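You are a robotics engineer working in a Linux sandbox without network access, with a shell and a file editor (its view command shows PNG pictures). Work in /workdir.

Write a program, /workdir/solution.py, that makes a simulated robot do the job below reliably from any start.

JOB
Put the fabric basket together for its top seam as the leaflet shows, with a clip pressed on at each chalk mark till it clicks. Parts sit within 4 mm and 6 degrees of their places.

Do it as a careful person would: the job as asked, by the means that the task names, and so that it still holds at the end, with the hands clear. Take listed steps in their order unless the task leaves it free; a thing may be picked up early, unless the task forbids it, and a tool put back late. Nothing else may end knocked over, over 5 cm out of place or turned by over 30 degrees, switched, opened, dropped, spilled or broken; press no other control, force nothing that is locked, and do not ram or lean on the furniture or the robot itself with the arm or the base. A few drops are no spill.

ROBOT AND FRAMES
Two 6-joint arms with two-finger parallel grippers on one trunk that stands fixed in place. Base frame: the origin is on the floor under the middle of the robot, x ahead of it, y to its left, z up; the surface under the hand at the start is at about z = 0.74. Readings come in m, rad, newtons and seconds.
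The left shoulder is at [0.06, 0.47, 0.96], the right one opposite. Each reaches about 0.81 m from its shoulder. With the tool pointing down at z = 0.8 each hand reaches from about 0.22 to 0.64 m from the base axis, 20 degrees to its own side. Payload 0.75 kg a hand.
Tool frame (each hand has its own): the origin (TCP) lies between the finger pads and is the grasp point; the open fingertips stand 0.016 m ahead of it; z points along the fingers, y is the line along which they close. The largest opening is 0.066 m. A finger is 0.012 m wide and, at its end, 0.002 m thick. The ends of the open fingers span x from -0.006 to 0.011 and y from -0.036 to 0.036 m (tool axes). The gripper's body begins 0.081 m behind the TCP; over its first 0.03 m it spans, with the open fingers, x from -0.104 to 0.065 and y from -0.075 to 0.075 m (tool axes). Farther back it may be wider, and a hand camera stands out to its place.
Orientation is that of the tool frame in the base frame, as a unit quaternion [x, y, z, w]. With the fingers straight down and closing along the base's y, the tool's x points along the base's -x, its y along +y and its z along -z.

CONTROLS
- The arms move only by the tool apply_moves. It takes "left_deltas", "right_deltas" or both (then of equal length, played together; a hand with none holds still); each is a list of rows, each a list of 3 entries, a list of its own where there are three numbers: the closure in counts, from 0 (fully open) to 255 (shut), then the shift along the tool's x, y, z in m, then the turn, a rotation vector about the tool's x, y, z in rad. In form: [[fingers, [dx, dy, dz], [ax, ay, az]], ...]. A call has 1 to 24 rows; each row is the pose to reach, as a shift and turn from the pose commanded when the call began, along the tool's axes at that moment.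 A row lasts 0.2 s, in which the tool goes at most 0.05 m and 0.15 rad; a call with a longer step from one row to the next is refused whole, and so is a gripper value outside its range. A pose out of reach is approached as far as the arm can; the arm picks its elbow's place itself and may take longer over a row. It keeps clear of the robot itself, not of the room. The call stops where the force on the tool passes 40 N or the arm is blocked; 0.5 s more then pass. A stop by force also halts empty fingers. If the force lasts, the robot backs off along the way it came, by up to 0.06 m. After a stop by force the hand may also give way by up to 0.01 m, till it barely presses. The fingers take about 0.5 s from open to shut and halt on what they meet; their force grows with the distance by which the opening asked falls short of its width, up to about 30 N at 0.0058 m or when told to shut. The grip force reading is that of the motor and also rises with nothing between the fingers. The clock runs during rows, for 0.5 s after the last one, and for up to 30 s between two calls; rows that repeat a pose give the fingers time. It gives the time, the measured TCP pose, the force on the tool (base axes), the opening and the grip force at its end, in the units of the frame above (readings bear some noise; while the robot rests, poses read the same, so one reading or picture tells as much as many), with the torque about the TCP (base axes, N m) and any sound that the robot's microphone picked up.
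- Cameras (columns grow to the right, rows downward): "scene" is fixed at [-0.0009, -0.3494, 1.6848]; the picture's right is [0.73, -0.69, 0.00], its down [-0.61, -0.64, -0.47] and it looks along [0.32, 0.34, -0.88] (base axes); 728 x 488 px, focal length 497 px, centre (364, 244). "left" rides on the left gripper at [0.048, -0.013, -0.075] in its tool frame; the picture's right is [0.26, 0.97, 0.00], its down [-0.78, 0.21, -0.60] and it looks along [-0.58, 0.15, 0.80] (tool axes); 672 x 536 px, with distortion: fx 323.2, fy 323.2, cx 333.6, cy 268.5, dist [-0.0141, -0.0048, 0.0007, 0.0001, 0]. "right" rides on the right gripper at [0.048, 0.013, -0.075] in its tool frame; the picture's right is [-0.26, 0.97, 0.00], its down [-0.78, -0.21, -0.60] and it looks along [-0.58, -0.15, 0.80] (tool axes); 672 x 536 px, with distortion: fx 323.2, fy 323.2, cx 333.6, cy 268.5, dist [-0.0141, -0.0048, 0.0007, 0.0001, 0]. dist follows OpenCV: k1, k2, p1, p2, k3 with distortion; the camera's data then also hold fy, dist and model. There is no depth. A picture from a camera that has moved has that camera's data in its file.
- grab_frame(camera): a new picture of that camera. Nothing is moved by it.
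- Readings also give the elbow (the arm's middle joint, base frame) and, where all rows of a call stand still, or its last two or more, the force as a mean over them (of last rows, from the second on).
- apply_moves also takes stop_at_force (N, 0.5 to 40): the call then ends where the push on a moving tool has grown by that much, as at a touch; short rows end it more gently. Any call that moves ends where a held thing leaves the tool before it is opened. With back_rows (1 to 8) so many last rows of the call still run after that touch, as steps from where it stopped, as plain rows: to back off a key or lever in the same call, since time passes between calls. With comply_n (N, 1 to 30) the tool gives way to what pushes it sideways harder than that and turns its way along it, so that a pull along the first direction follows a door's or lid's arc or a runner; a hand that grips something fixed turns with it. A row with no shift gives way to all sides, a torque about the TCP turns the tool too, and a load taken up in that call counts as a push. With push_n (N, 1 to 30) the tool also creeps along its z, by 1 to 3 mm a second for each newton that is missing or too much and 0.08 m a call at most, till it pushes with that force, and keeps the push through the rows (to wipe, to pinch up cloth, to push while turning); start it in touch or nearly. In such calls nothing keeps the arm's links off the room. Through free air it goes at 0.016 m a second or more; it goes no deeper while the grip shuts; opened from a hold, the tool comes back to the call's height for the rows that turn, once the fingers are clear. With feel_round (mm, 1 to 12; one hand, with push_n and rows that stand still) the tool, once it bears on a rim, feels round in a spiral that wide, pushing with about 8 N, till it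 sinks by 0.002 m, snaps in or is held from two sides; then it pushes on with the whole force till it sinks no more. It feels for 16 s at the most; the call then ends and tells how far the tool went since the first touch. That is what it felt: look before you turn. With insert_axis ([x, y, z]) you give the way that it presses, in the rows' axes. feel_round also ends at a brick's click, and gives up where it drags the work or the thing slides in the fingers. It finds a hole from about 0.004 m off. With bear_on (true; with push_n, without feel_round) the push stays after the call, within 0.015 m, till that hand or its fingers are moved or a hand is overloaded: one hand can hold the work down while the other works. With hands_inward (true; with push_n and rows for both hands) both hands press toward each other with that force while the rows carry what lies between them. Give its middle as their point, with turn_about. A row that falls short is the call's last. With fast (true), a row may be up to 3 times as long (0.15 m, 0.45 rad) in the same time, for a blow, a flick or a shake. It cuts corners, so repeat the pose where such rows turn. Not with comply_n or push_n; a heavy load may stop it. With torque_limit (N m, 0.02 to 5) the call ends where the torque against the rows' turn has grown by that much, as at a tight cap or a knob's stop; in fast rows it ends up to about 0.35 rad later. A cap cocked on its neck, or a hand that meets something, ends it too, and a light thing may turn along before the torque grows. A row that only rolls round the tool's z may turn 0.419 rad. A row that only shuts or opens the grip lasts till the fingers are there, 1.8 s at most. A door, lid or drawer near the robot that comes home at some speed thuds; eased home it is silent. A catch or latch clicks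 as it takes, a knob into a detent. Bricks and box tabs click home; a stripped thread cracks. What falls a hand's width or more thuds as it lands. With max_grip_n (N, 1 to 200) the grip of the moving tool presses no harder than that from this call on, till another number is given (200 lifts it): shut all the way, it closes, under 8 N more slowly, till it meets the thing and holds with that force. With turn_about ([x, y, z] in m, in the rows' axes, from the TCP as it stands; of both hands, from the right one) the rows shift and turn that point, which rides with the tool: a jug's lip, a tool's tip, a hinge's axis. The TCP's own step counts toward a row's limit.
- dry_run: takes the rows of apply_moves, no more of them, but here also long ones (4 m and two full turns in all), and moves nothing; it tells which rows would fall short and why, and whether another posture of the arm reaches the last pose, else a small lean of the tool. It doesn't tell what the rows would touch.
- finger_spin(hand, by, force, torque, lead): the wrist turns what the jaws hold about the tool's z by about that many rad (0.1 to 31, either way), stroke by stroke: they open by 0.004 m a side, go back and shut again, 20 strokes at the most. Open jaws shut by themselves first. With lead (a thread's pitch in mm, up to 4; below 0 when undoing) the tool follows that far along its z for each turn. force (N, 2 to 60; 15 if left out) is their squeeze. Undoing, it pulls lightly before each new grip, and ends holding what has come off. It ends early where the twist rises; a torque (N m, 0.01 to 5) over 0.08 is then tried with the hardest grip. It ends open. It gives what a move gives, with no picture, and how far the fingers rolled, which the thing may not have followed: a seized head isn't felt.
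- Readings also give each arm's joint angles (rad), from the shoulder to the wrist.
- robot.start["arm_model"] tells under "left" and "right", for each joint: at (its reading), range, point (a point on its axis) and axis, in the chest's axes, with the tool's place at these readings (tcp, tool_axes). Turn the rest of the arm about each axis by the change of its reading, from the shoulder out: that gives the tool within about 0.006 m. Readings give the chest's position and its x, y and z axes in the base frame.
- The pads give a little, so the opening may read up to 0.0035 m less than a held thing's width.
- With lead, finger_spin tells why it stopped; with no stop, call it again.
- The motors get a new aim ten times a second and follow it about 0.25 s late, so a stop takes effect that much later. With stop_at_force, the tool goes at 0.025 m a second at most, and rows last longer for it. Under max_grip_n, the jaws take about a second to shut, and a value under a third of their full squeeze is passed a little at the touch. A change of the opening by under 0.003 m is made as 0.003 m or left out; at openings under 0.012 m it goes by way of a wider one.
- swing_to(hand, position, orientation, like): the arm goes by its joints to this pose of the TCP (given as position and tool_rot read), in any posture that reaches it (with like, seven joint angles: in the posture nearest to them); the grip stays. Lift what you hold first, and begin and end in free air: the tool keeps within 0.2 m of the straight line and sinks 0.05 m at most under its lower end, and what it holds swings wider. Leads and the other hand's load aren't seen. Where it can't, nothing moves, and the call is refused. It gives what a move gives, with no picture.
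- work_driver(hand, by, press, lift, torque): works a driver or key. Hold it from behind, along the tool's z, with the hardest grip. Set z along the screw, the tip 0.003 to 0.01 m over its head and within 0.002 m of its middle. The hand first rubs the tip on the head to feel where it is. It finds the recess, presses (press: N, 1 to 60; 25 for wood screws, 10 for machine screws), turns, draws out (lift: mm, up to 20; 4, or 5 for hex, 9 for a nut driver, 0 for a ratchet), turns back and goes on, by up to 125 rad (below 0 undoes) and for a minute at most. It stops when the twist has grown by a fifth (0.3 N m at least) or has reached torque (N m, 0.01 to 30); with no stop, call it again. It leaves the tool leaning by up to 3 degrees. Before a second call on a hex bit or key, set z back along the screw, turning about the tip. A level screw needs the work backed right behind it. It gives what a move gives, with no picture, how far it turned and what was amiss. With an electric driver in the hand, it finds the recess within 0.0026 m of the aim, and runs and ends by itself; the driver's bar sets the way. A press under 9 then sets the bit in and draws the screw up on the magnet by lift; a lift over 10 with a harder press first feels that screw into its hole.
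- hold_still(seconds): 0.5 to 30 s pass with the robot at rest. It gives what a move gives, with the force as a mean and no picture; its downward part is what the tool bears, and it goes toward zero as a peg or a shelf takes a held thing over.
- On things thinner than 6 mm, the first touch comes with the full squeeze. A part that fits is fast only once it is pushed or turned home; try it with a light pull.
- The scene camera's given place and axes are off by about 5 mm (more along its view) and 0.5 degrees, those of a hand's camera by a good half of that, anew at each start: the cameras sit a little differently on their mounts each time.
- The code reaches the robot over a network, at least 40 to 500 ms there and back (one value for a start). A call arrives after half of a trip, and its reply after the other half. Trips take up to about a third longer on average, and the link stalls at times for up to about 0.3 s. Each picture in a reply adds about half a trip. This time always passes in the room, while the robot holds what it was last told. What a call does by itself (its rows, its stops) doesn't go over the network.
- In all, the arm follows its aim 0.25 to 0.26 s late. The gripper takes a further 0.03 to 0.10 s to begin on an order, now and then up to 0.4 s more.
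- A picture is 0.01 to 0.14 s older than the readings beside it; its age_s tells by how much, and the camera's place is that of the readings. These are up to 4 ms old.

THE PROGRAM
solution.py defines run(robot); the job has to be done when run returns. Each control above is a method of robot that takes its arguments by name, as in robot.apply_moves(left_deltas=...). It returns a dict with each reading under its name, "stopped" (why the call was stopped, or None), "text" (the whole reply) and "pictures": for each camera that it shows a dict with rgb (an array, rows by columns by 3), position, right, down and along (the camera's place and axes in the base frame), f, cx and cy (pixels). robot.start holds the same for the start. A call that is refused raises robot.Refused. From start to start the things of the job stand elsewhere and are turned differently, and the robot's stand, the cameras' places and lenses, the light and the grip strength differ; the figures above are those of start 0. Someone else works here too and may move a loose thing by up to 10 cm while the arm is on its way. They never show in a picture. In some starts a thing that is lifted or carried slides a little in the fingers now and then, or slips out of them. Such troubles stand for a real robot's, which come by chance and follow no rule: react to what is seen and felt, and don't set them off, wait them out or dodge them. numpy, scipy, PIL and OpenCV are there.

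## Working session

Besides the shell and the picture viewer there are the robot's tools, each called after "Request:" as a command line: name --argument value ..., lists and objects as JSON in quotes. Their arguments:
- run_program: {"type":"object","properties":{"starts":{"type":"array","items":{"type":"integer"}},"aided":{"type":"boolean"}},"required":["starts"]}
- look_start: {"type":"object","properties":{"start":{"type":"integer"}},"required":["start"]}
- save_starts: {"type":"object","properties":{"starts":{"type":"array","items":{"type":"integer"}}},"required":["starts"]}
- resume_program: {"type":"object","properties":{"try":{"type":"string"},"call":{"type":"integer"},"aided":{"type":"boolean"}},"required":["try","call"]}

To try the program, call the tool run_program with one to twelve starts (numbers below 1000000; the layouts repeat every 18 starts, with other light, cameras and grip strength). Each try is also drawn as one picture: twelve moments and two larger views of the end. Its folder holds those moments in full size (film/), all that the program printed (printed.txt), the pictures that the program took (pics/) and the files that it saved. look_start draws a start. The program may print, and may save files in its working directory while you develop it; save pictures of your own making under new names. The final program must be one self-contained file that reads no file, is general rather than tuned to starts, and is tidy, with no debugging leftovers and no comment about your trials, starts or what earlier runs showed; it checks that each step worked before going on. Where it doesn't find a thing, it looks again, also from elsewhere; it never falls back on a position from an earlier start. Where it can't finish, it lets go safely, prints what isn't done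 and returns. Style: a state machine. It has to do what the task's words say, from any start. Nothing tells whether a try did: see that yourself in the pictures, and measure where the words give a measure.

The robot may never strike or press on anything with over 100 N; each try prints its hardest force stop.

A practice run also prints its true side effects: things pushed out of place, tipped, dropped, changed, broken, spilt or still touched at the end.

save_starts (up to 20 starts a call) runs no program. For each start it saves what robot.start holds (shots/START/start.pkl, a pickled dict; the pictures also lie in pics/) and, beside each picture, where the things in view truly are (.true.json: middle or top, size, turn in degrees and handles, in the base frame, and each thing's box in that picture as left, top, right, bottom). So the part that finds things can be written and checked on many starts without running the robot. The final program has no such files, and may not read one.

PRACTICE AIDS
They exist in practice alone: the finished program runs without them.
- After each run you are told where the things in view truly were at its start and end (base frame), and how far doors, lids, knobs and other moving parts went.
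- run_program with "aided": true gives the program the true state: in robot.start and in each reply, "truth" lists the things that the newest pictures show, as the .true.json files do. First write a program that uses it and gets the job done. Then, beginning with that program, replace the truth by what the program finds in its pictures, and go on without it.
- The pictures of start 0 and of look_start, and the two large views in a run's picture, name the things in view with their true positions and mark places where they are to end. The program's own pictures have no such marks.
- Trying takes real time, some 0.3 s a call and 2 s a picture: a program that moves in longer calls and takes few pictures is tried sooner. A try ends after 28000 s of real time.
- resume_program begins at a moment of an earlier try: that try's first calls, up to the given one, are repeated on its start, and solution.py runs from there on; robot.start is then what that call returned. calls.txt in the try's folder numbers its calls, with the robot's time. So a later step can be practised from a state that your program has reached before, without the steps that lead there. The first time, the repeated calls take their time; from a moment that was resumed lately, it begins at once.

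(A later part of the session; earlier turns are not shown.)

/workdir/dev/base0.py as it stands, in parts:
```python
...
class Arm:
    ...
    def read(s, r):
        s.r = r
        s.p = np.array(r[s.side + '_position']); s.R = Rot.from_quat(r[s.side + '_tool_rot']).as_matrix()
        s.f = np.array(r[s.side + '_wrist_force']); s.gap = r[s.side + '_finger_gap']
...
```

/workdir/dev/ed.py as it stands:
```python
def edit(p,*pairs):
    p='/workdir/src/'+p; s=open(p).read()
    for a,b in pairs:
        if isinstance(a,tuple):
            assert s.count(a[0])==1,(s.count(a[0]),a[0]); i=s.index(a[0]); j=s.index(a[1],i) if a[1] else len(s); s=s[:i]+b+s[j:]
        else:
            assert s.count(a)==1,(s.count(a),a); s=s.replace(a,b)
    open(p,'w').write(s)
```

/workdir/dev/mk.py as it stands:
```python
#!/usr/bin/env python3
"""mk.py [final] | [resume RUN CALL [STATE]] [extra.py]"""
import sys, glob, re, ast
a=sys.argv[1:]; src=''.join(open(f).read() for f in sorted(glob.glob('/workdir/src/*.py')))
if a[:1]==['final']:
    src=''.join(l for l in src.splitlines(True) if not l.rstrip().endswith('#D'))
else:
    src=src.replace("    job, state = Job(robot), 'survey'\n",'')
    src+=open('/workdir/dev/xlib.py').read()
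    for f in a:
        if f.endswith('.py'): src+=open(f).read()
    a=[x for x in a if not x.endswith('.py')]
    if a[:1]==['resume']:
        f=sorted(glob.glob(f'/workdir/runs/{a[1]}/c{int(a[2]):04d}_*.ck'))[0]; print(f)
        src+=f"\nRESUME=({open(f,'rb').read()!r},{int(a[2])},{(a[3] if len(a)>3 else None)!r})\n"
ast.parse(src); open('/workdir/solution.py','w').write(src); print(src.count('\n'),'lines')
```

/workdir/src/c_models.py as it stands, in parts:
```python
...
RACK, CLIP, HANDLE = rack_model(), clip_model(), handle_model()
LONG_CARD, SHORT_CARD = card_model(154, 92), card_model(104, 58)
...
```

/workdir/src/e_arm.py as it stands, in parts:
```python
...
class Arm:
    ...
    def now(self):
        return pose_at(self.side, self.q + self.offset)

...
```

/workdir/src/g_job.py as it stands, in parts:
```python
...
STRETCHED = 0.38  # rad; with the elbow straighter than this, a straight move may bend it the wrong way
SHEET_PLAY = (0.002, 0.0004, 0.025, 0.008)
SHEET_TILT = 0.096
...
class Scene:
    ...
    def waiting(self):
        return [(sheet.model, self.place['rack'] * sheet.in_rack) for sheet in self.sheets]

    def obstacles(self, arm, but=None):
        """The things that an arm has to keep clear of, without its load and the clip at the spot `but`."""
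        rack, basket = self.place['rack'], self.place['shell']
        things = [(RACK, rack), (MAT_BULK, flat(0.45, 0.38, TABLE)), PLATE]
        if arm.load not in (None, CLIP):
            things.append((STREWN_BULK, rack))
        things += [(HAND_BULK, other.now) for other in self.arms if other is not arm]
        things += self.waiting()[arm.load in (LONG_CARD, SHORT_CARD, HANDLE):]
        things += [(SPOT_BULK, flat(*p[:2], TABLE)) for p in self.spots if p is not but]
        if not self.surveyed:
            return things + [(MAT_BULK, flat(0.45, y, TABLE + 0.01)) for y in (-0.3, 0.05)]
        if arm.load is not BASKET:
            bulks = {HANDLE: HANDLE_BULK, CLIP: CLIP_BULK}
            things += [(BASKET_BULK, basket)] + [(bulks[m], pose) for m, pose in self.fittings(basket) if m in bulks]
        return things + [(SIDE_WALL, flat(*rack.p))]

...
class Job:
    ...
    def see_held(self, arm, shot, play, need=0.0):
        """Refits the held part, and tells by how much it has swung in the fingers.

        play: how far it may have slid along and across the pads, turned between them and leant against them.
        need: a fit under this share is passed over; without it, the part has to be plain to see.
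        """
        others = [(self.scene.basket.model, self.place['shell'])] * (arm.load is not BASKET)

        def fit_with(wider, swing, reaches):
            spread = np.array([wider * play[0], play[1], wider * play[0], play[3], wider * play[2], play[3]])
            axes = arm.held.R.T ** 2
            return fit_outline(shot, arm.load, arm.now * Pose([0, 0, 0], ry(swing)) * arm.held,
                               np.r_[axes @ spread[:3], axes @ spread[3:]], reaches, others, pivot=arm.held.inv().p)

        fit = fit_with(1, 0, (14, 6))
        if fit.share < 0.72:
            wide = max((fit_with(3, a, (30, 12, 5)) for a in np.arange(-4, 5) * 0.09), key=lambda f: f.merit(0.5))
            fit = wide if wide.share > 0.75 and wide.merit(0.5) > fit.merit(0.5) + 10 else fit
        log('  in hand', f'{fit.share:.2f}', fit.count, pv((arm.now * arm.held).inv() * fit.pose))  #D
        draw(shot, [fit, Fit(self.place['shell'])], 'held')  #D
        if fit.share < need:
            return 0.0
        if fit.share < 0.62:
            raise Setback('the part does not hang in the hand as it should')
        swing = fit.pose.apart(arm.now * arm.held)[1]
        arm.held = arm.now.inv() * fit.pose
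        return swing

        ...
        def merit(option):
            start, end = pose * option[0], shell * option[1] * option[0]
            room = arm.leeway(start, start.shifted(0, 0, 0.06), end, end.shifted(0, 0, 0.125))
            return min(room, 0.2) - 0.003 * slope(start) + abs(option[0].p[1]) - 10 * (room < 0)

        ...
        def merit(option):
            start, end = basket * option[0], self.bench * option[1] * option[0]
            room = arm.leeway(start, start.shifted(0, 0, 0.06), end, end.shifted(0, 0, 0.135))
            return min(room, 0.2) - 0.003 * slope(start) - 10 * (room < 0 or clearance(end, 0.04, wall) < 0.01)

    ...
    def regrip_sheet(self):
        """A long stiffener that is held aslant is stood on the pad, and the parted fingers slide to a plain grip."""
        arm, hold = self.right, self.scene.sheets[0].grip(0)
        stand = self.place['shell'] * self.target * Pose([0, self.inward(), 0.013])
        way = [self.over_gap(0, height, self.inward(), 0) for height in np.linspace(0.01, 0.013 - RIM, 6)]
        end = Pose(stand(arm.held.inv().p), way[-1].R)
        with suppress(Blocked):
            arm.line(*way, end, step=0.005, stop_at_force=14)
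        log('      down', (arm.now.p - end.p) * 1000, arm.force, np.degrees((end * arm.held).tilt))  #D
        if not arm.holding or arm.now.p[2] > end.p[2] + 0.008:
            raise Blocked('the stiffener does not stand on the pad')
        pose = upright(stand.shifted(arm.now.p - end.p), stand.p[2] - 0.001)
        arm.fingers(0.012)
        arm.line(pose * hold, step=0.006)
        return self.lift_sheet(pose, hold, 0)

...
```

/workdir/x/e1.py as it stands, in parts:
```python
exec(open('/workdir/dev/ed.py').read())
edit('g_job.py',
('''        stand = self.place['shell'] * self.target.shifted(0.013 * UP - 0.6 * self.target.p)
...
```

```bash
cd /workdir && cat > x/e2.py <<'E'
exec(open('/workdir/dev/ed.py').read())
edit('g_job.py',
('''        if fit.share < 0.72:
            wide = max((fit_with(3, a, (30, 12, 5)) for a in np.arange(-4, 5) * 0.09), key=lambda f: f.merit(0.5))
            fit = wide if wide.share > 0.75 and wide.merit(0.5) > fit.merit(0.5) + 10 else fit
''','''        if fit.share < (0.88 if arm.load in SHEET_MODELS else 0.72):
            wide = max((fit_with(3, a, (30, 12, 5)) for a in np.arange(-4, 5) * 0.09), key=lambda f: f.merit(0.5))
            fit = wide if wide.share > max(0.75, fit.share + 0.1) and wide.merit(0.5) > fit.merit(0.5) + 7 else fit
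'''),
("self.waiting()[arm.load in (LONG_CARD, SHORT_CARD, HANDLE):]","self.waiting()[arm.load in SHEET_MODELS:]"),
("SHEET_PLAY = (","SHEET_MODELS = (LONG_CARD, SHORT_CARD, HANDLE)\nSHEET_PLAY = ("),
("arm.now.p[2] > end.p[2] + 0.008","arm.now.p[2] > end.p[2] + 0.012"))
E
python3 x/e2.py && python3 dev/mk.py && python3 -c "print([(s,s%18) for s in range(7400,7400+19*12,19)])"
```

```text
2324 lines
[(7400, 2), (7419, 3), (7438, 4), (7457, 5), (7476, 6), (7495, 7), (7514, 8), (7533, 9), (7552, 10), (7571, 11), (7590, 12), (7609, 13)]
```

Request:
run_program --starts '[7400,7419,7438,7457,7476,7495,7514,7533,7552,7571,7590,7609]'

```text
start 7400: the program ran to its end; ended at 1220 s after 620 calls; force stops 0; side effects: none; picture: runs/067_start7400/film.png
truly, at the start (base frame, m): basket shell middle [0.48, 0.038, 0.79], turned -73.0 degrees; striped lining middle [0.566, 0.418, 0.796], turned 138.0 degrees; base pad middle [0.379, 0.324, 0.765], turned -88.0 degrees; long stiffener middle [0.573, -0.198, 0.794], turned -90.0 degrees; short stiffener middle [0.572, -0.35, 0.777], turned -90.0 degrees; basket handle middle [0.469, -0.188, 0.8], turned -90.0 degrees; long stiffener middle [0.523, -0.198, 0.794], turned -90.0 degrees; short stiffener middle [0.522, -0.35, 0.777], turned -90.0 degrees; basket handle middle [0.469, -0.332, 0.8], turned -90.0 degrees; binding clip middle [0.38, -0.143, 0.764], turned -95.0 degrees; binding clip middle [0.409, -0.23, 0.769], turned -90.0 degrees; binding clip middle [0.409, -0.29, 0.769], turned -90.0 degrees; binding clip middle [0.375, -0.361, 0.764], turned 151.0 degrees; binding clip middle [0.322, -0.127, 0.764], turned 158.0 degrees; binding clip middle [0.319, -0.228, 0.764], turned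 -168.0 degrees; binding clip middle [0.292, -0.294, 0.749], turned -92.0 degrees
truly, at the end (base frame, m): basket shell middle [0.444, -0.517, 0.79], turned -1.0 degrees; striped lining middle [0.444, -0.517, 0.792], turned 179.0 degrees; base pad middle [0.444, -0.516, 0.765], turned -1.0 degrees; basket handle middle [0.355, -0.515, 0.854], turned -91.0 degrees; long stiffener middle [0.446, -0.452, 0.79], turned -1.0 degrees; basket handle middle [0.536, -0.517, 0.854], turned -91.0 degrees; binding clip middle [0.466, -0.452, 0.838], turned -1.0 degrees; binding clip middle [0.382, -0.451, 0.838], turned 179.0 degrees; binding clip middle [0.465, -0.582, 0.838], turned -1.0 degrees; binding clip middle [0.423, -0.582, 0.838], turned 179.0 degrees; binding clip middle [0.508, -0.453, 0.838], turned -1.0 degrees; binding clip middle [0.424, -0.452, 0.838], turned 179.0 degrees; binding clip middle [0.507, -0.583, 0.838], turned -1.0 degrees; binding clip middle [0.381, -0.581, 0.838], turned 179.0 degrees; basket parts board middle [0.455, 0.326, 0.744], turned -88.0 degrees; basket parts board middle [0.452, -0.26, 0.756], turned -91.0 degrees
Setback in check_insert: the pad sat too high

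start 7419: the program ran to its end; ended at 1204 s after 613 calls; force stops 0; side effects: none; picture: runs/067_start7419/film.png
truly, at the start (base frame, m): basket shell middle [0.44, 0.083, 0.79], turned -84.0 degrees; striped lining middle [0.49, 0.365, 0.796], turned -94.0 degrees; base pad middle [0.301, 0.312, 0.765], turned -103.0 degrees; long stiffener middle [0.523, -0.148, 0.794], turned -90.0 degrees; short stiffener middle [0.522, -0.3, 0.777], turned -90.0 degrees; basket handle middle [0.419, -0.138, 0.8], turned -90.0 degrees; long stiffener middle [0.473, -0.148, 0.794], turned -90.0 degrees; short stiffener middle [0.472, -0.3, 0.777], turned -90.0 degrees; basket handle middle [0.419, -0.282, 0.8], turned -90.0 degrees; binding clip middle [0.433, -0.039, 0.747], turned -86.0 degrees; binding clip middle [0.376, -0.163, 0.764], turned 92.0 degrees; binding clip middle [0.359, -0.24, 0.769], turned -90.0 degrees; binding clip middle [0.393, -0.305, 0.764], turned -20.0 degrees; binding clip middle [0.296, -0.015, 0.747], turned 164.0 degrees; binding clip middle [0.325, -0.196, 0.764], turned 14.0 degrees; binding clip middle [0.279, -0.213, 0.764], turned -127.0 degrees
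truly, at the end (base frame, m): basket shell middle [0.456, -0.467, 0.79], turned 0.0 degrees; striped lining middle [0.455, -0.467, 0.792], turned -1.0 degrees; base pad middle [0.455, -0.466, 0.765], turned 179.0 degrees; long stiffener middle [0.456, -0.532, 0.79], turned 179.0 degrees; basket handle middle [0.365, -0.466, 0.854], turned -91.0 degrees; long stiffener middle [0.457, -0.402, 0.79], turned 0.0 degrees; basket handle middle [0.545, -0.467, 0.854], turned -91.0 degrees; binding clip middle [0.477, -0.402, 0.838], turned 180.0 degrees; binding clip middle [0.435, -0.402, 0.838], turned -1.0 degrees; binding clip middle [0.476, -0.532, 0.838], turned 180.0 degrees; binding clip middle [0.392, -0.532, 0.838], turned -1.0 degrees; binding clip middle [0.519, -0.403, 0.838], turned -1.0 degrees; binding clip middle [0.518, -0.533, 0.838], turned -1.0 degrees; binding clip middle [0.393, -0.402, 0.838], turned 180.0 degrees; binding clip middle [0.434, -0.532, 0.838], turned 0.0 degrees; basket parts board middle [0.416, 0.37, 0.744], turned -94.0 degrees

start 7438: the program ran to its end; ended at 1178 s after 558 calls; force stops 0; side effects: none; picture: runs/067_start7438/film.png
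truly, at the start (base frame, m): basket shell middle [0.496, 0.075, 0.79], turned -76.0 degrees; striped lining middle [0.571, 0.364, 0.796], turned -93.0 degrees; base pad middle [0.422, 0.372, 0.765], turned -93.0 degrees; long stiffener middle [0.623, -0.148, 0.794], turned -90.0 degrees; short stiffener middle [0.622, -0.3, 0.777], turned -90.0 degrees; basket handle middle [0.519, -0.138, 0.8], turned -90.0 degrees; long stiffener middle [0.573, -0.148, 0.794], turned -90.0 degrees; short stiffener middle [0.572, -0.3, 0.777], turned -90.0 degrees; basket handle middle [0.519, -0.282, 0.8], turned -90.0 degrees; binding clip middle [0.46, -0.078, 0.764], turned -126.0 degrees; binding clip middle [0.459, -0.18, 0.769], turned -90.0 degrees; binding clip middle [0.459, -0.24, 0.769], turned -90.0 degrees; binding clip middle [0.439, -0.27, 0.764], turned -6.0 degrees; binding clip middle [0.333, -0.074, 0.756], turned -166.0 degrees; binding clip middle [0.419, -0.15, 0.764], turned 92.0 degrees; binding clip middle [0.376, -0.198, 0.764], turned -93.0 degrees
truly, at the end (base frame, m): basket shell middle [0.455, -0.468, 0.79], turned -180.0 degrees; striped lining middle [0.455, -0.467, 0.792], turned -179.0 degrees; base pad middle [0.454, -0.468, 0.765], turned 1.0 degrees; long stiffener middle [0.455, -0.532, 0.79], turned 0.0 degrees; short stiffener middle [0.365, -0.468, 0.773], turned 90.0 degrees; basket handle middle [0.365, -0.468, 0.854], turned 91.0 degrees; long stiffener middle [0.455, -0.402, 0.79], turned 0.0 degrees; basket handle middle [0.546, -0.466, 0.854], turned -90.0 degrees; binding clip middle [0.475, -0.402, 0.838], turned -179.0 degrees; binding clip middle [0.391, -0.403, 0.838], turned 1.0 degrees; binding clip middle [0.476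, -0.533, 0.838], turned 1.0 degrees; binding clip middle [0.392, -0.533, 0.838], turned -179.0 degrees; binding clip middle [0.517, -0.402, 0.838], turned 180.0 degrees; binding clip middle [0.433, -0.403, 0.838], turned 0.0 degrees; binding clip middle [0.518, -0.532, 0.838], turned 1.0 degrees; binding clip middle [0.434, -0.533, 0.838], turned 1.0 degrees

start 7457: the program ran to its end; ended at 1164 s after 623 calls; force stops 0; side effects: none; picture: runs/067_start7457/film.png
truly, at the start (base frame, m): basket shell middle [0.488, 0.072, 0.79], turned -96.0 degrees; striped lining middle [0.579, 0.353, 0.796], turned -70.0 degrees; base pad middle [0.415, 0.352, 0.765], turned -89.0 degrees; long stiffener middle [0.623, -0.148, 0.794], turned -90.0 degrees; short stiffener middle [0.622, -0.3, 0.777], turned -90.0 degrees; basket handle middle [0.519, -0.138, 0.8], turned -90.0 degrees; long stiffener middle [0.573, -0.148, 0.794], turned -90.0 degrees; short stiffener middle [0.572, -0.3, 0.777], turned -90.0 degrees; basket handle middle [0.519, -0.282, 0.8], turned -90.0 degrees; binding clip middle [0.419, -0.041, 0.749], turned -8.0 degrees; binding clip middle [0.415, -0.158, 0.764], turned 161.0 degrees; binding clip middle [0.459, -0.24, 0.769], turned -90.0 degrees; binding clip middle [0.4, -0.346, 0.764], turned 162.0 degrees; binding clip middle [0.344, -0.044, 0.756], turned -108.0 degrees; binding clip middle [0.339, -0.182, 0.756], turned 92.0 degrees; binding clip middle [0.38, -0.206, 0.764], turned -1.0 degrees
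truly, at the end (base frame, m): basket shell middle [0.434, -0.467, 0.79], turned -180.0 degrees; striped lining middle [0.434, -0.466, 0.792], turned -180.0 degrees; base pad middle [0.433, -0.467, 0.765], turned -180.0 degrees; long stiffener middle [0.435, -0.532, 0.79], turned 0.0 degrees; short stiffener middle [0.344, -0.467, 0.773], turned -90.0 degrees; basket handle middle [0.343, -0.466, 0.854], turned 90.0 degrees; long stiffener middle [0.435, -0.402, 0.79], turned 0.0 degrees; basket handle middle [0.523, -0.465, 0.854], turned -90.0 degrees; binding clip middle [0.455, -0.402, 0.838], turned 0.0 degrees; binding clip middle [0.413, -0.402, 0.838], turned 0.0 degrees; binding clip middle [0.455, -0.532, 0.838], turned 180.0 degrees; binding clip middle [0.371, -0.532, 0.838], turned -180.0 degrees; binding clip middle [0.497, -0.402, 0.838], turned 179.0 degrees; binding clip middle [0.371, -0.402, 0.838], turned 0.0 degrees; binding clip middle [0.497, -0.532, 0.838], turned 0.0 degrees; binding clip middle [0.413, -0.532, 0.838], turned 180.0 degrees

start 7476: the program ran to its end; ended at 1266 s after 656 calls; force stops 0; side effects: none; picture: runs/067_start7476/film.png
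truly, at the start (base frame, m): basket shell middle [0.507, 0.08, 0.79], turned -90.0 degrees; striped lining middle [0.583, 0.353, 0.796], turned -88.0 degrees; base pad middle [0.415, 0.32, 0.765], turned -88.0 degrees; long stiffener middle [0.623, -0.148, 0.794], turned -90.0 degrees; short stiffener middle [0.622, -0.3, 0.777], turned -90.0 degrees; basket handle middle [0.519, -0.138, 0.8], turned -90.0 degrees; long stiffener middle [0.573, -0.148, 0.794], turned -90.0 degrees; short stiffener middle [0.572, -0.3, 0.777], turned -90.0 degrees; basket handle middle [0.519, -0.282, 0.8], turned -90.0 degrees; binding clip middle [0.51, -0.043, 0.756], turned -77.0 degrees; binding clip middle [0.48, -0.132, 0.764], turned -98.0 degrees; binding clip middle [0.459, -0.24, 0.769], turned -90.0 degrees; binding clip middle [0.436, -0.31, 0.764], turned 20.0 degrees; binding clip middle [0.43, -0.019, 0.748], turned 3.0 degrees; binding clip middle [0.343, -0.172, 0.749], turned -60.0 degrees; binding clip middle [0.366, -0.219, 0.764], turned 135.0 degrees
truly, at the end (base frame, m): basket shell middle [0.439, -0.469, 0.79], turned 179.0 degrees; striped lining middle [0.439, -0.469, 0.792], turned 179.0 degrees; base pad middle [0.438, -0.467, 0.765], turned -1.0 degrees; long stiffener middle [0.437, -0.534, 0.79], turned -1.0 degrees; short stiffener middle [0.349, -0.467, 0.773], turned -91.0 degrees; basket handle middle [0.35, -0.467, 0.854], turned 89.0 degrees; long stiffener middle [0.44, -0.404, 0.79], turned -1.0 degrees; basket handle middle [0.531, -0.471, 0.854], turned -91.0 degrees; binding clip middle [0.504, -0.406, 0.838], turned 179.0 degrees; binding clip middle [0.42, -0.404, 0.838], turned 179.0 degrees; binding clip middle [0.459, -0.535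, 0.838], turned 178.0 degrees; binding clip middle [0.375, -0.533, 0.838], turned -2.0 degrees; binding clip middle [0.462, -0.405, 0.838], turned -1.0 degrees; binding clip middle [0.378, -0.403, 0.838], turned 179.0 degrees; binding clip middle [0.501, -0.536, 0.838], turned -2.0 degrees; binding clip middle [0.417, -0.534, 0.838], turned -1.0 degrees

start 7495: the program ran to its end; ended at 1149 s after 594 calls; force stops 0; side effects: none; picture: runs/067_start7495/film.png
truly, at the start (base frame, m): basket shell middle [0.428, 0.07, 0.79], turned -85.0 degrees; striped lining middle [0.475, 0.358, 0.796], turned -97.0 degrees; base pad middle [0.326, 0.375, 0.765], turned -97.0 degrees; long stiffener middle [0.523, -0.148, 0.794], turned -90.0 degrees; short stiffener middle [0.522, -0.3, 0.777], turned -90.0 degrees; basket handle middle [0.419, -0.138, 0.8], turned -90.0 degrees; long stiffener middle [0.473, -0.148, 0.794], turned -90.0 degrees; short stiffener middle [0.472, -0.3, 0.777], turned -90.0 degrees; basket handle middle [0.419, -0.282, 0.8], turned -90.0 degrees; binding clip middle [0.359, -0.12, 0.769], turned -90.0 degrees; binding clip middle [0.338, -0.159, 0.764], turned -159.0 degrees; binding clip middle [0.359, -0.24, 0.769], turned -90.0 degrees; binding clip middle [0.327, -0.346, 0.764], turned -47.0 degrees; binding clip middle [0.299, -0.12, 0.769], turned -90.0 degrees; binding clip middle [0.277, -0.205, 0.764], turned 118.0 degrees; binding clip middle [0.299, -0.24, 0.769], turned -90.0 degrees
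truly, at the end (base frame, m): basket shell middle [0.472, -0.467, 0.79], turned 0.0 degrees; striped lining middle [0.472, -0.467, 0.792], turned 0.0 degrees; base pad middle [0.474, -0.465, 0.765], turned 180.0 degrees; long stiffener middle [0.473, -0.532, 0.79], turned 180.0 degrees; basket handle middle [0.381, -0.467, 0.854], turned -90.0 degrees; long stiffener middle [0.473, -0.402, 0.79], turned 0.0 degrees; basket handle middle [0.563, -0.468, 0.854], turned -90.0 degrees; binding clip middle [0.493, -0.402, 0.838], turned 180.0 degrees; binding clip middle [0.451, -0.402, 0.838], turned 179.0 degrees; binding clip middle [0.493, -0.532, 0.838], turned 0.0 degrees; binding clip middle [0.451, -0.532, 0.838], turned 180.0 degrees; binding clip middle [0.535, -0.402, 0.838], turned 0.0 degrees; binding clip middle [0.409, -0.402, 0.838], turned -180.0 degrees; binding clip middle [0.535, -0.532, 0.838], turned 0.0 degrees; binding clip middle [0.409, -0.532, 0.838], turned 0.0 degrees; basket parts board middle [0.401, 0.366, 0.744], turned -97.0 degrees
Setback in check_insert: the pad sat too high

start 7514: the program ran to its end; ended at 1118 s after 566 calls; force stops 0; side effects: none; picture: runs/067_start7514/film.png
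truly, at the start (base frame, m): basket shell middle [0.435, 0.094, 0.79], turned -72.0 degrees; striped lining middle [0.519, 0.454, 0.796], turned 77.0 degrees; base pad middle [0.331, 0.37, 0.765], turned -90.0 degrees; long stiffener middle [0.521, -0.148, 0.794], turned -90.0 degrees; short stiffener middle [0.522, -0.3, 0.777], turned -90.0 degrees; basket handle middle [0.419, -0.138, 0.8], turned -90.0 degrees; long stiffener middle [0.471, -0.148, 0.794], turned -90.0 degrees; short stiffener middle [0.472, -0.3, 0.777], turned -90.0 degrees; basket handle middle [0.419, -0.282, 0.8], turned -90.0 degrees; binding clip middle [0.379, -0.068, 0.764], turned 139.0 degrees; binding clip middle [0.343, -0.174, 0.764], turned 75.0 degrees; binding clip middle [0.359, -0.24, 0.769], turned -90.0 degrees; binding clip middle [0.393, -0.342, 0.764], turned 18.0 degrees; binding clip middle [0.248, -0.077, 0.756], turned -175.0 degrees; binding clip middle [0.282, -0.139, 0.764], turned -35.0 degrees; binding clip middle [0.282, -0.3, 0.764], turned -69.0 degrees
truly, at the end (base frame, m): basket shell middle [0.476, -0.471, 0.79], turned -1.0 degrees; striped lining middle [0.476, -0.471, 0.792], turned 178.0 degrees; base pad middle [0.477, -0.469, 0.765], turned 178.0 degrees; long stiffener middle [0.475, -0.536, 0.79], turned 178.0 degrees; basket handle middle [0.385, -0.467, 0.854], turned -92.0 degrees; long stiffener middle [0.478, -0.405, 0.79], turned -1.0 degrees; basket handle middle [0.565, -0.474, 0.854], turned -91.0 degrees; binding clip middle [0.499, -0.406, 0.838], turned -2.0 degrees; binding clip middle [0.415, -0.404, 0.838], turned 179.0 degrees; binding clip middle [0.496, -0.536, 0.838], turned 178.0 degrees; binding clip middle [0.412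, -0.534, 0.838], turned -2.0 degrees; binding clip middle [0.541, -0.407, 0.838], turned -2.0 degrees; binding clip middle [0.457, -0.405, 0.838], turned 178.0 degrees; binding clip middle [0.538, -0.537, 0.838], turned 179.0 degrees; binding clip middle [0.454, -0.535, 0.838], turned -2.0 degrees; basket parts board middle [0.407, 0.37, 0.744], turned -90.0 degrees

start 7533: the program ran to its end; ended at 1129 s after 524 calls; force stops 0; side effects: none; picture: runs/067_start7533/film.png
truly, at the start (base frame, m): basket shell middle [0.463, 0.027, 0.79], turned -116.0 degrees; striped lining middle [0.518, 0.317, 0.796], turned -95.0 degrees; base pad middle [0.369, 0.329, 0.765], turned -95.0 degrees; long stiffener middle [0.573, -0.198, 0.794], turned -90.0 degrees; short stiffener middle [0.572, -0.35, 0.777], turned -90.0 degrees; basket handle middle [0.469, -0.188, 0.8], turned -90.0 degrees; long stiffener middle [0.523, -0.198, 0.794], turned -90.0 degrees; short stiffener middle [0.522, -0.35, 0.777], turned -90.0 degrees; basket handle middle [0.469, -0.332, 0.8], turned -90.0 degrees; binding clip middle [0.443, -0.162, 0.764], turned 172.0 degrees; binding clip middle [0.39, -0.253, 0.764], turned -162.0 degrees; binding clip middle [0.409, -0.29, 0.769], turned -90.0 degrees; binding clip middle [0.394, -0.359, 0.764], turned -43.0 degrees; binding clip middle [0.291, -0.162, 0.756], turned -22.0 degrees; binding clip middle [0.299, -0.273, 0.756], turned 156.0 degrees; binding clip middle [0.368, -0.319, 0.764], turned -168.0 degrees
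truly, at the end (base frame, m): basket shell middle [0.44, -0.517, 0.79], turned -180.0 degrees; striped lining middle [0.44, -0.517, 0.792], turned -180.0 degrees; base pad middle [0.438, -0.517, 0.765], turned -180.0 degrees; long stiffener middle [0.441, -0.583, 0.79], turned -180.0 degrees; basket handle middle [0.351, -0.517, 0.854], turned -90.0 degrees; long stiffener middle [0.44, -0.453, 0.79], turned 0.0 degrees; basket handle middle [0.531, -0.516, 0.854], turned -90.0 degrees; binding clip middle [0.461, -0.452, 0.838], turned 0.0 degrees; binding clip middle [0.377, -0.453, 0.838], turned -180.0 degrees; binding clip middle [0.503, -0.582, 0.838], turned -180.0 degrees; binding clip middle [0.419, -0.583, 0.838], turned 0.0 degrees; binding clip middle [0.503, -0.452, 0.838], turned 180.0 degrees; binding clip middle [0.419, -0.452, 0.838], turned -180.0 degrees; binding clip middle [0.461, -0.582, 0.838], turned -180.0 degrees; basket parts board middle [0.445, 0.323, 0.744], turned -95.0 degrees; basket parts board middle [0.448, -0.261, 0.756], turned -90.0 degrees
Setback in take_insert: the pad is no longer there

start 7552: the program ran to its end; ended at 1148 s after 552 calls; force stops 0; side effects: none; picture: runs/067_start7552/film.png
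truly, at the start (base frame, m): basket shell middle [0.45, 0.069, 0.79], turned -91.0 degrees; striped lining middle [0.532, 0.357, 0.796], turned -90.0 degrees; base pad middle [0.382, 0.356, 0.765], turned -90.0 degrees; long stiffener middle [0.573, -0.148, 0.794], turned -90.0 degrees; short stiffener middle [0.572, -0.3, 0.777], turned -90.0 degrees; basket handle middle [0.469, -0.138, 0.8], turned -90.0 degrees; long stiffener middle [0.523, -0.148, 0.794], turned -90.0 degrees; short stiffener middle [0.522, -0.3, 0.777], turned -90.0 degrees; basket handle middle [0.469, -0.282, 0.8], turned -90.0 degrees; binding clip middle [0.443, -0.105, 0.764], turned -166.0 degrees; binding clip middle [0.433, -0.154, 0.764], turned 112.0 degrees; binding clip middle [0.409, -0.24, 0.769], turned -90.0 degrees; binding clip middle [0.395, -0.345, 0.764], turned 13.0 degrees; binding clip middle [0.344, -0.072, 0.764], turned 3.0 degrees; binding clip middle [0.285, -0.149, 0.756], turned 101.0 degrees; binding clip middle [0.291, -0.276, 0.756], turned -72.0 degrees
truly, at the end (base frame, m): basket shell middle [0.45, -0.47, 0.79], turned -180.0 degrees; striped lining middle [0.45, -0.47, 0.792], turned -180.0 degrees; base pad middle [0.449, -0.47, 0.765], turned 1.0 degrees; long stiffener middle [0.451, -0.535, 0.79], turned 0.0 degrees; basket handle middle [0.361, -0.471, 0.854], turned -90.0 degrees; long stiffener middle [0.45, -0.405, 0.79], turned -180.0 degrees; basket handle middle [0.541, -0.469, 0.854], turned -90.0 degrees; binding clip middle [0.471, -0.405, 0.838], turned -180.0 degrees; binding clip middle [0.387, -0.405, 0.838], turned 1.0 degrees; binding clip middle [0.471, -0.535, 0.838], turned 180.0 degrees; binding clip middle [0.387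, -0.535, 0.838], turned 0.0 degrees; binding clip middle [0.513, -0.405, 0.838], turned 0.0 degrees; binding clip middle [0.429, -0.405, 0.838], turned 0.0 degrees; binding clip middle [0.513, -0.535, 0.838], turned -179.0 degrees; binding clip middle [0.429, -0.535, 0.838], turned 180.0 degrees; basket parts board middle [0.458, 0.356, 0.744], turned -90.0 degrees
Setback in take_insert: the pad is no longer there

start 7571: the program ran to its end; ended at 1075 s after 534 calls; force stops 0; side effects: none; picture: runs/067_start7571/film.png
truly, at the start (base frame, m): basket shell middle [0.435, 0.081, 0.79], turned -88.0 degrees; striped lining middle [0.47, 0.411, 0.796], turned -95.0 degrees; base pad middle [0.319, 0.368, 0.765], turned -90.0 degrees; long stiffener middle [0.523, -0.148, 0.794], turned -90.0 degrees; short stiffener middle [0.522, -0.3, 0.777], turned -90.0 degrees; basket handle middle [0.419, -0.138, 0.8], turned -90.0 degrees; long stiffener middle [0.473, -0.148, 0.794], turned -90.0 degrees; short stiffener middle [0.472, -0.3, 0.777], turned -90.0 degrees; basket handle middle [0.419, -0.282, 0.8], turned -90.0 degrees; binding clip middle [0.393, -0.052, 0.756], turned -82.0 degrees; binding clip middle [0.334, -0.207, 0.764], turned 110.0 degrees; binding clip middle [0.359, -0.24, 0.769], turned -90.0 degrees; binding clip middle [0.315, -0.275, 0.764], turned -136.0 degrees; binding clip middle [0.268, -0.043, 0.756], turned 0.0 degrees; binding clip middle [0.283, -0.175, 0.764], turned 117.0 degrees; binding clip middle [0.278, -0.237, 0.764], turned 10.0 degrees
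truly, at the end (base frame, m): basket shell middle [0.449, -0.47, 0.79], turned 179.0 degrees; striped lining middle [0.449, -0.47, 0.792], turned 179.0 degrees; base pad middle [0.449, -0.47, 0.765], turned 179.0 degrees; long stiffener middle [0.448, -0.535, 0.79], turned 179.0 degrees; basket handle middle [0.359, -0.467, 0.854], turned -91.0 degrees; long stiffener middle [0.451, -0.405, 0.79], turned -1.0 degrees; basket handle middle [0.538, -0.47, 0.854], turned -91.0 degrees; binding clip middle [0.471, -0.405, 0.838], turned 179.0 degrees; binding clip middle [0.387, -0.404, 0.838], turned -1.0 degrees; binding clip middle [0.426, -0.535, 0.838], turned 179.0 degrees; binding clip middle [0.384, -0.534, 0.838], turned 179.0 degrees; binding clip middle [0.513, -0.406, 0.838], turned -1.0 degrees; binding clip middle [0.429, -0.405, 0.838], turned 179.0 degrees; binding clip middle [0.51, -0.536, 0.838], turned -1.0 degrees; binding clip middle [0.468, -0.535, 0.838], turned -1.0 degrees; basket parts board middle [0.395, 0.368, 0.744], turned -90.0 degrees
Setback in check_insert: the pad sat too high

start 7590: the program ran to its end; ended at 1108 s after 562 calls; force stops 0; side effects: none; picture: runs/067_start7590/film.png
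truly, at the start (base frame, m): basket shell middle [0.411, 0.062, 0.79], turned -94.0 degrees; striped lining middle [0.495, 0.444, 0.796], turned 87.0 degrees; base pad middle [0.325, 0.384, 0.765], turned -100.0 degrees; long stiffener middle [0.523, -0.148, 0.794], turned -90.0 degrees; short stiffener middle [0.522, -0.3, 0.777], turned -90.0 degrees; basket handle middle [0.419, -0.138, 0.8], turned -90.0 degrees; long stiffener middle [0.473, -0.148, 0.794], turned -90.0 degrees; short stiffener middle [0.472, -0.3, 0.777], turned -90.0 degrees; basket handle middle [0.419, -0.282, 0.8], turned -90.0 degrees; binding clip middle [0.443, -0.075, 0.764], turned -93.0 degrees; binding clip middle [0.359, -0.18, 0.769], turned -90.0 degrees; binding clip middle [0.359, -0.24, 0.769], turned -90.0 degrees; binding clip middle [0.386, -0.335, 0.764], turned -76.0 degrees; binding clip middle [0.222, -0.019, 0.749], turned -137.0 degrees; binding clip middle [0.283, -0.154, 0.764], turned -50.0 degrees; binding clip middle [0.325, -0.216, 0.764], turned 61.0 degrees
truly, at the end (base frame, m): basket shell middle [0.46, -0.469, 0.79], turned 178.0 degrees; striped lining middle [0.461, -0.469, 0.792], turned 178.0 degrees; base pad middle [0.461, -0.47, 0.765], turned 178.0 degrees; long stiffener middle [0.459, -0.534, 0.79], turned 178.0 degrees; basket handle middle [0.372, -0.466, 0.854], turned -92.0 degrees; long stiffener middle [0.463, -0.404, 0.79], turned -2.0 degrees; basket handle middle [0.551, -0.472, 0.854], turned -92.0 degrees; binding clip middle [0.483, -0.405, 0.838], turned -2.0 degrees; binding clip middle [0.399, -0.402, 0.838], turned -2.0 degrees; binding clip middle [0.479, -0.535, 0.838], turned 178.0 degrees; binding clip middle [0.395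, -0.532, 0.838], turned 177.0 degrees; binding clip middle [0.525, -0.407, 0.838], turned 178.0 degrees; binding clip middle [0.441, -0.404, 0.838], turned 178.0 degrees; binding clip middle [0.521, -0.537, 0.838], turned -2.0 degrees; binding clip middle [0.437, -0.534, 0.838], turned -2.0 degrees; basket parts board middle [0.4, 0.37, 0.744], turned -100.0 degrees
Setback in check_insert: the pad sat too high

start 7609: the program ran to its end; ended at 1467 s after 668 calls; force stops 0; side effects: none; picture: runs/067_start7609/film.png
truly, at the start (base frame, m): basket shell middle [0.445, 0.053, 0.79], turned -98.0 degrees; striped lining middle [0.557, 0.411, 0.796], turned 9.0 degrees; base pad middle [0.373, 0.385, 0.765], turned -96.0 degrees; long stiffener middle [0.573, -0.198, 0.794], turned -90.0 degrees; short stiffener middle [0.572, -0.35, 0.777], turned -90.0 degrees; basket handle middle [0.469, -0.188, 0.8], turned -90.0 degrees; long stiffener middle [0.523, -0.198, 0.794], turned -90.0 degrees; short stiffener middle [0.522, -0.35, 0.777], turned -90.0 degrees; basket handle middle [0.469, -0.332, 0.8], turned -90.0 degrees; binding clip middle [0.372, -0.136, 0.764], turned 142.0 degrees; binding clip middle [0.436, -0.202, 0.764], turned -77.0 degrees; binding clip middle [0.409, -0.29, 0.769], turned -90.0 degrees; binding clip middle [0.349, -0.443, 0.747], turned -76.0 degrees; binding clip middle [0.328, -0.127, 0.764], turned -141.0 degrees; binding clip middle [0.325, -0.242, 0.764], turned 32.0 degrees; binding clip middle [0.288, -0.312, 0.749], turned -86.0 degrees
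truly, at the end (base frame, m): basket shell middle [0.452, -0.524, 0.79], turned 178.0 degrees; striped lining middle [0.452, -0.523, 0.792], turned 178.0 degrees; base pad middle [0.451, -0.523, 0.765], turned 178.0 degrees; long stiffener middle [0.449, -0.589, 0.79], turned 178.0 degrees; short stiffener middle [0.362, -0.519, 0.773], turned -92.0 degrees; basket handle middle [0.362, -0.52, 0.854], turned -92.0 degrees; long stiffener middle [0.455, -0.459, 0.79], turned -2.0 degrees; short stiffener middle [0.542, -0.526, 0.773], turned -92.0 degrees; basket handle middle [0.543, -0.527, 0.854], turned -92.0 degrees; binding clip middle [0.434, -0.458, 0.838], turned -2.0 degrees; binding clip middle [0.392, -0.456, 0.838], turned -2.0 degrees; binding clip middle [0.471, -0.59, 0.838], turned -3.0 degrees; binding clip middle [0.387, -0.586, 0.838], turned -2.0 degrees; binding clip middle [0.476, -0.459, 0.838], turned 178.0 degrees; binding clip middle [0.513, -0.591, 0.838], turned -3.0 degrees; binding clip middle [0.518, -0.461, 0.838], turned -2.0 degrees
Setback in take_clip: the arm has fallen short
```

```bash
cd /workdir; cat dev/ends.py; python3 dev/ends.py 067; grep -c "'snap'\|snap" runs/067_start*/log.txt; grep -n -B14 -A12 "SETBACK" runs/067_start7609/log.txt | grep -v stroke | cut -c1-150
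```

```text
import sys, glob, cv2, numpy as np
tiles=[]
for d in sorted(glob.glob(f'runs/{sys.argv[1]}_start*')):
    im=cv2.imread(sorted(glob.glob(d+'/film/*.png'))[-1])
    b,g,r=[im[...,i].astype(int) for i in range(3)]
    m=(g-r>30)&(g-b>12)
    m[:, :im.shape[1]//3]=0
    ys,xs=np.nonzero(m)
    cx,cy=int(np.median(xs)),int(np.median(ys))+12
    im=cv2.copyMakeBorder(im,80,80,80,80,cv2.BORDER_CONSTANT)
    t=cv2.resize(im[cy+80-48:cy+80+48,cx+80-60:cx+80+60],None,fx=2.7,fy=2.7,interpolation=cv2.INTER_CUBIC)
    cv2.putText(t,d.split('start')[1],(3,16),0,0.55,(0,0,0),2)
    tiles.append(t)
while len(tiles)%4: tiles.append(tiles[0]*0)
cv2.imwrite('v/a.png',np.vstack([np.hstack(tiles[i:i+4]) for i in range(0,len(tiles),4)]))
runs/067_start7400/log.txt:16
runs/067_start7419/log.txt:16
runs/067_start7438/log.txt:16
runs/067_start7457/log.txt:16
runs/067_start7476/log.txt:16
runs/067_start7495/log.txt:16
runs/067_start7514/log.txt:16
runs/067_start7533/log.txt:16
runs/067_start7552/log.txt:16
runs/067_start7571/log.txt:16
runs/067_start7590/log.txt:16
runs/067_start7609/log.txt:16
459-[487] STATE press_clip t=1065
460-[487] STATE rest_clip t=1065
461-[487]   rest [353.5  -53.72 751.07] yaw -90.0 lean [-56.59   0.  ] 1
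465-[492]       down [-0.89  0.37  1.13] [ 0.6 -0.5  2.7]
466-[494] STATE take_clip t=1080
467-[500]       match [('on a leg', -90, 0, 0.91), ('on a leg', 93, 0, 0.88), ('on its side', 180, 0, 0.75), ('on a leg', -96, 0, 0.88), ('on a leg', 
468-[500]   clip on a leg [334.7  -55.77 740.  ] yaw -90.0 lean [ 0. -0.] 0.91 [-3.52 -4.06  0.  ]
469-[500]   grip [ 0.   12.65 31.7 ] rot [ 97.52 -97.52  45.48] 49 50
471-[505]       pinpoint 0.78 [ 6.08 -1.05 -6.33]
472-[505]   before [328.91 -55.15 737.69] yaw -90.0 lean [-0. -0.] 0.75
473:[507] SETBACK in take_clip: the arm has fallen short
474-[507] STATE recover t=1112
475-[509] STATE take_clip t=1115
476-[514]       match [('upright', 33, 8, 0.91), ('upright', 36, 8, 0.89), ('upright', 24, 8, 0.85), ('upright', 9, 8, 0.79), ('upright', 51, 8, 0.8),
477-[514]   clip upright [ 311.19 -230.54  748.  ] yaw 33.0 lean [0. 0.] 0.91 [ 1.76 -2.42  0.  ]
478-[514]   grip [ 1.59  0.   41.7 ] rot [ -0. 175.  -0.] 5 5
481-[519]       pinpoint 0.94 [ 0.21 -0.03  0.29]
482-[519]   before [ 308.79 -227.56  748.13] yaw 33.0 lean [0. 0.] 0.85
485-[522]   grasp [ 1.59  0.   41.7 ] rot [ -0. 175.  -0.] [ 0.36 -1.5   0.36] rot [ 0.11 -0.07  0.43] 0.0109
```

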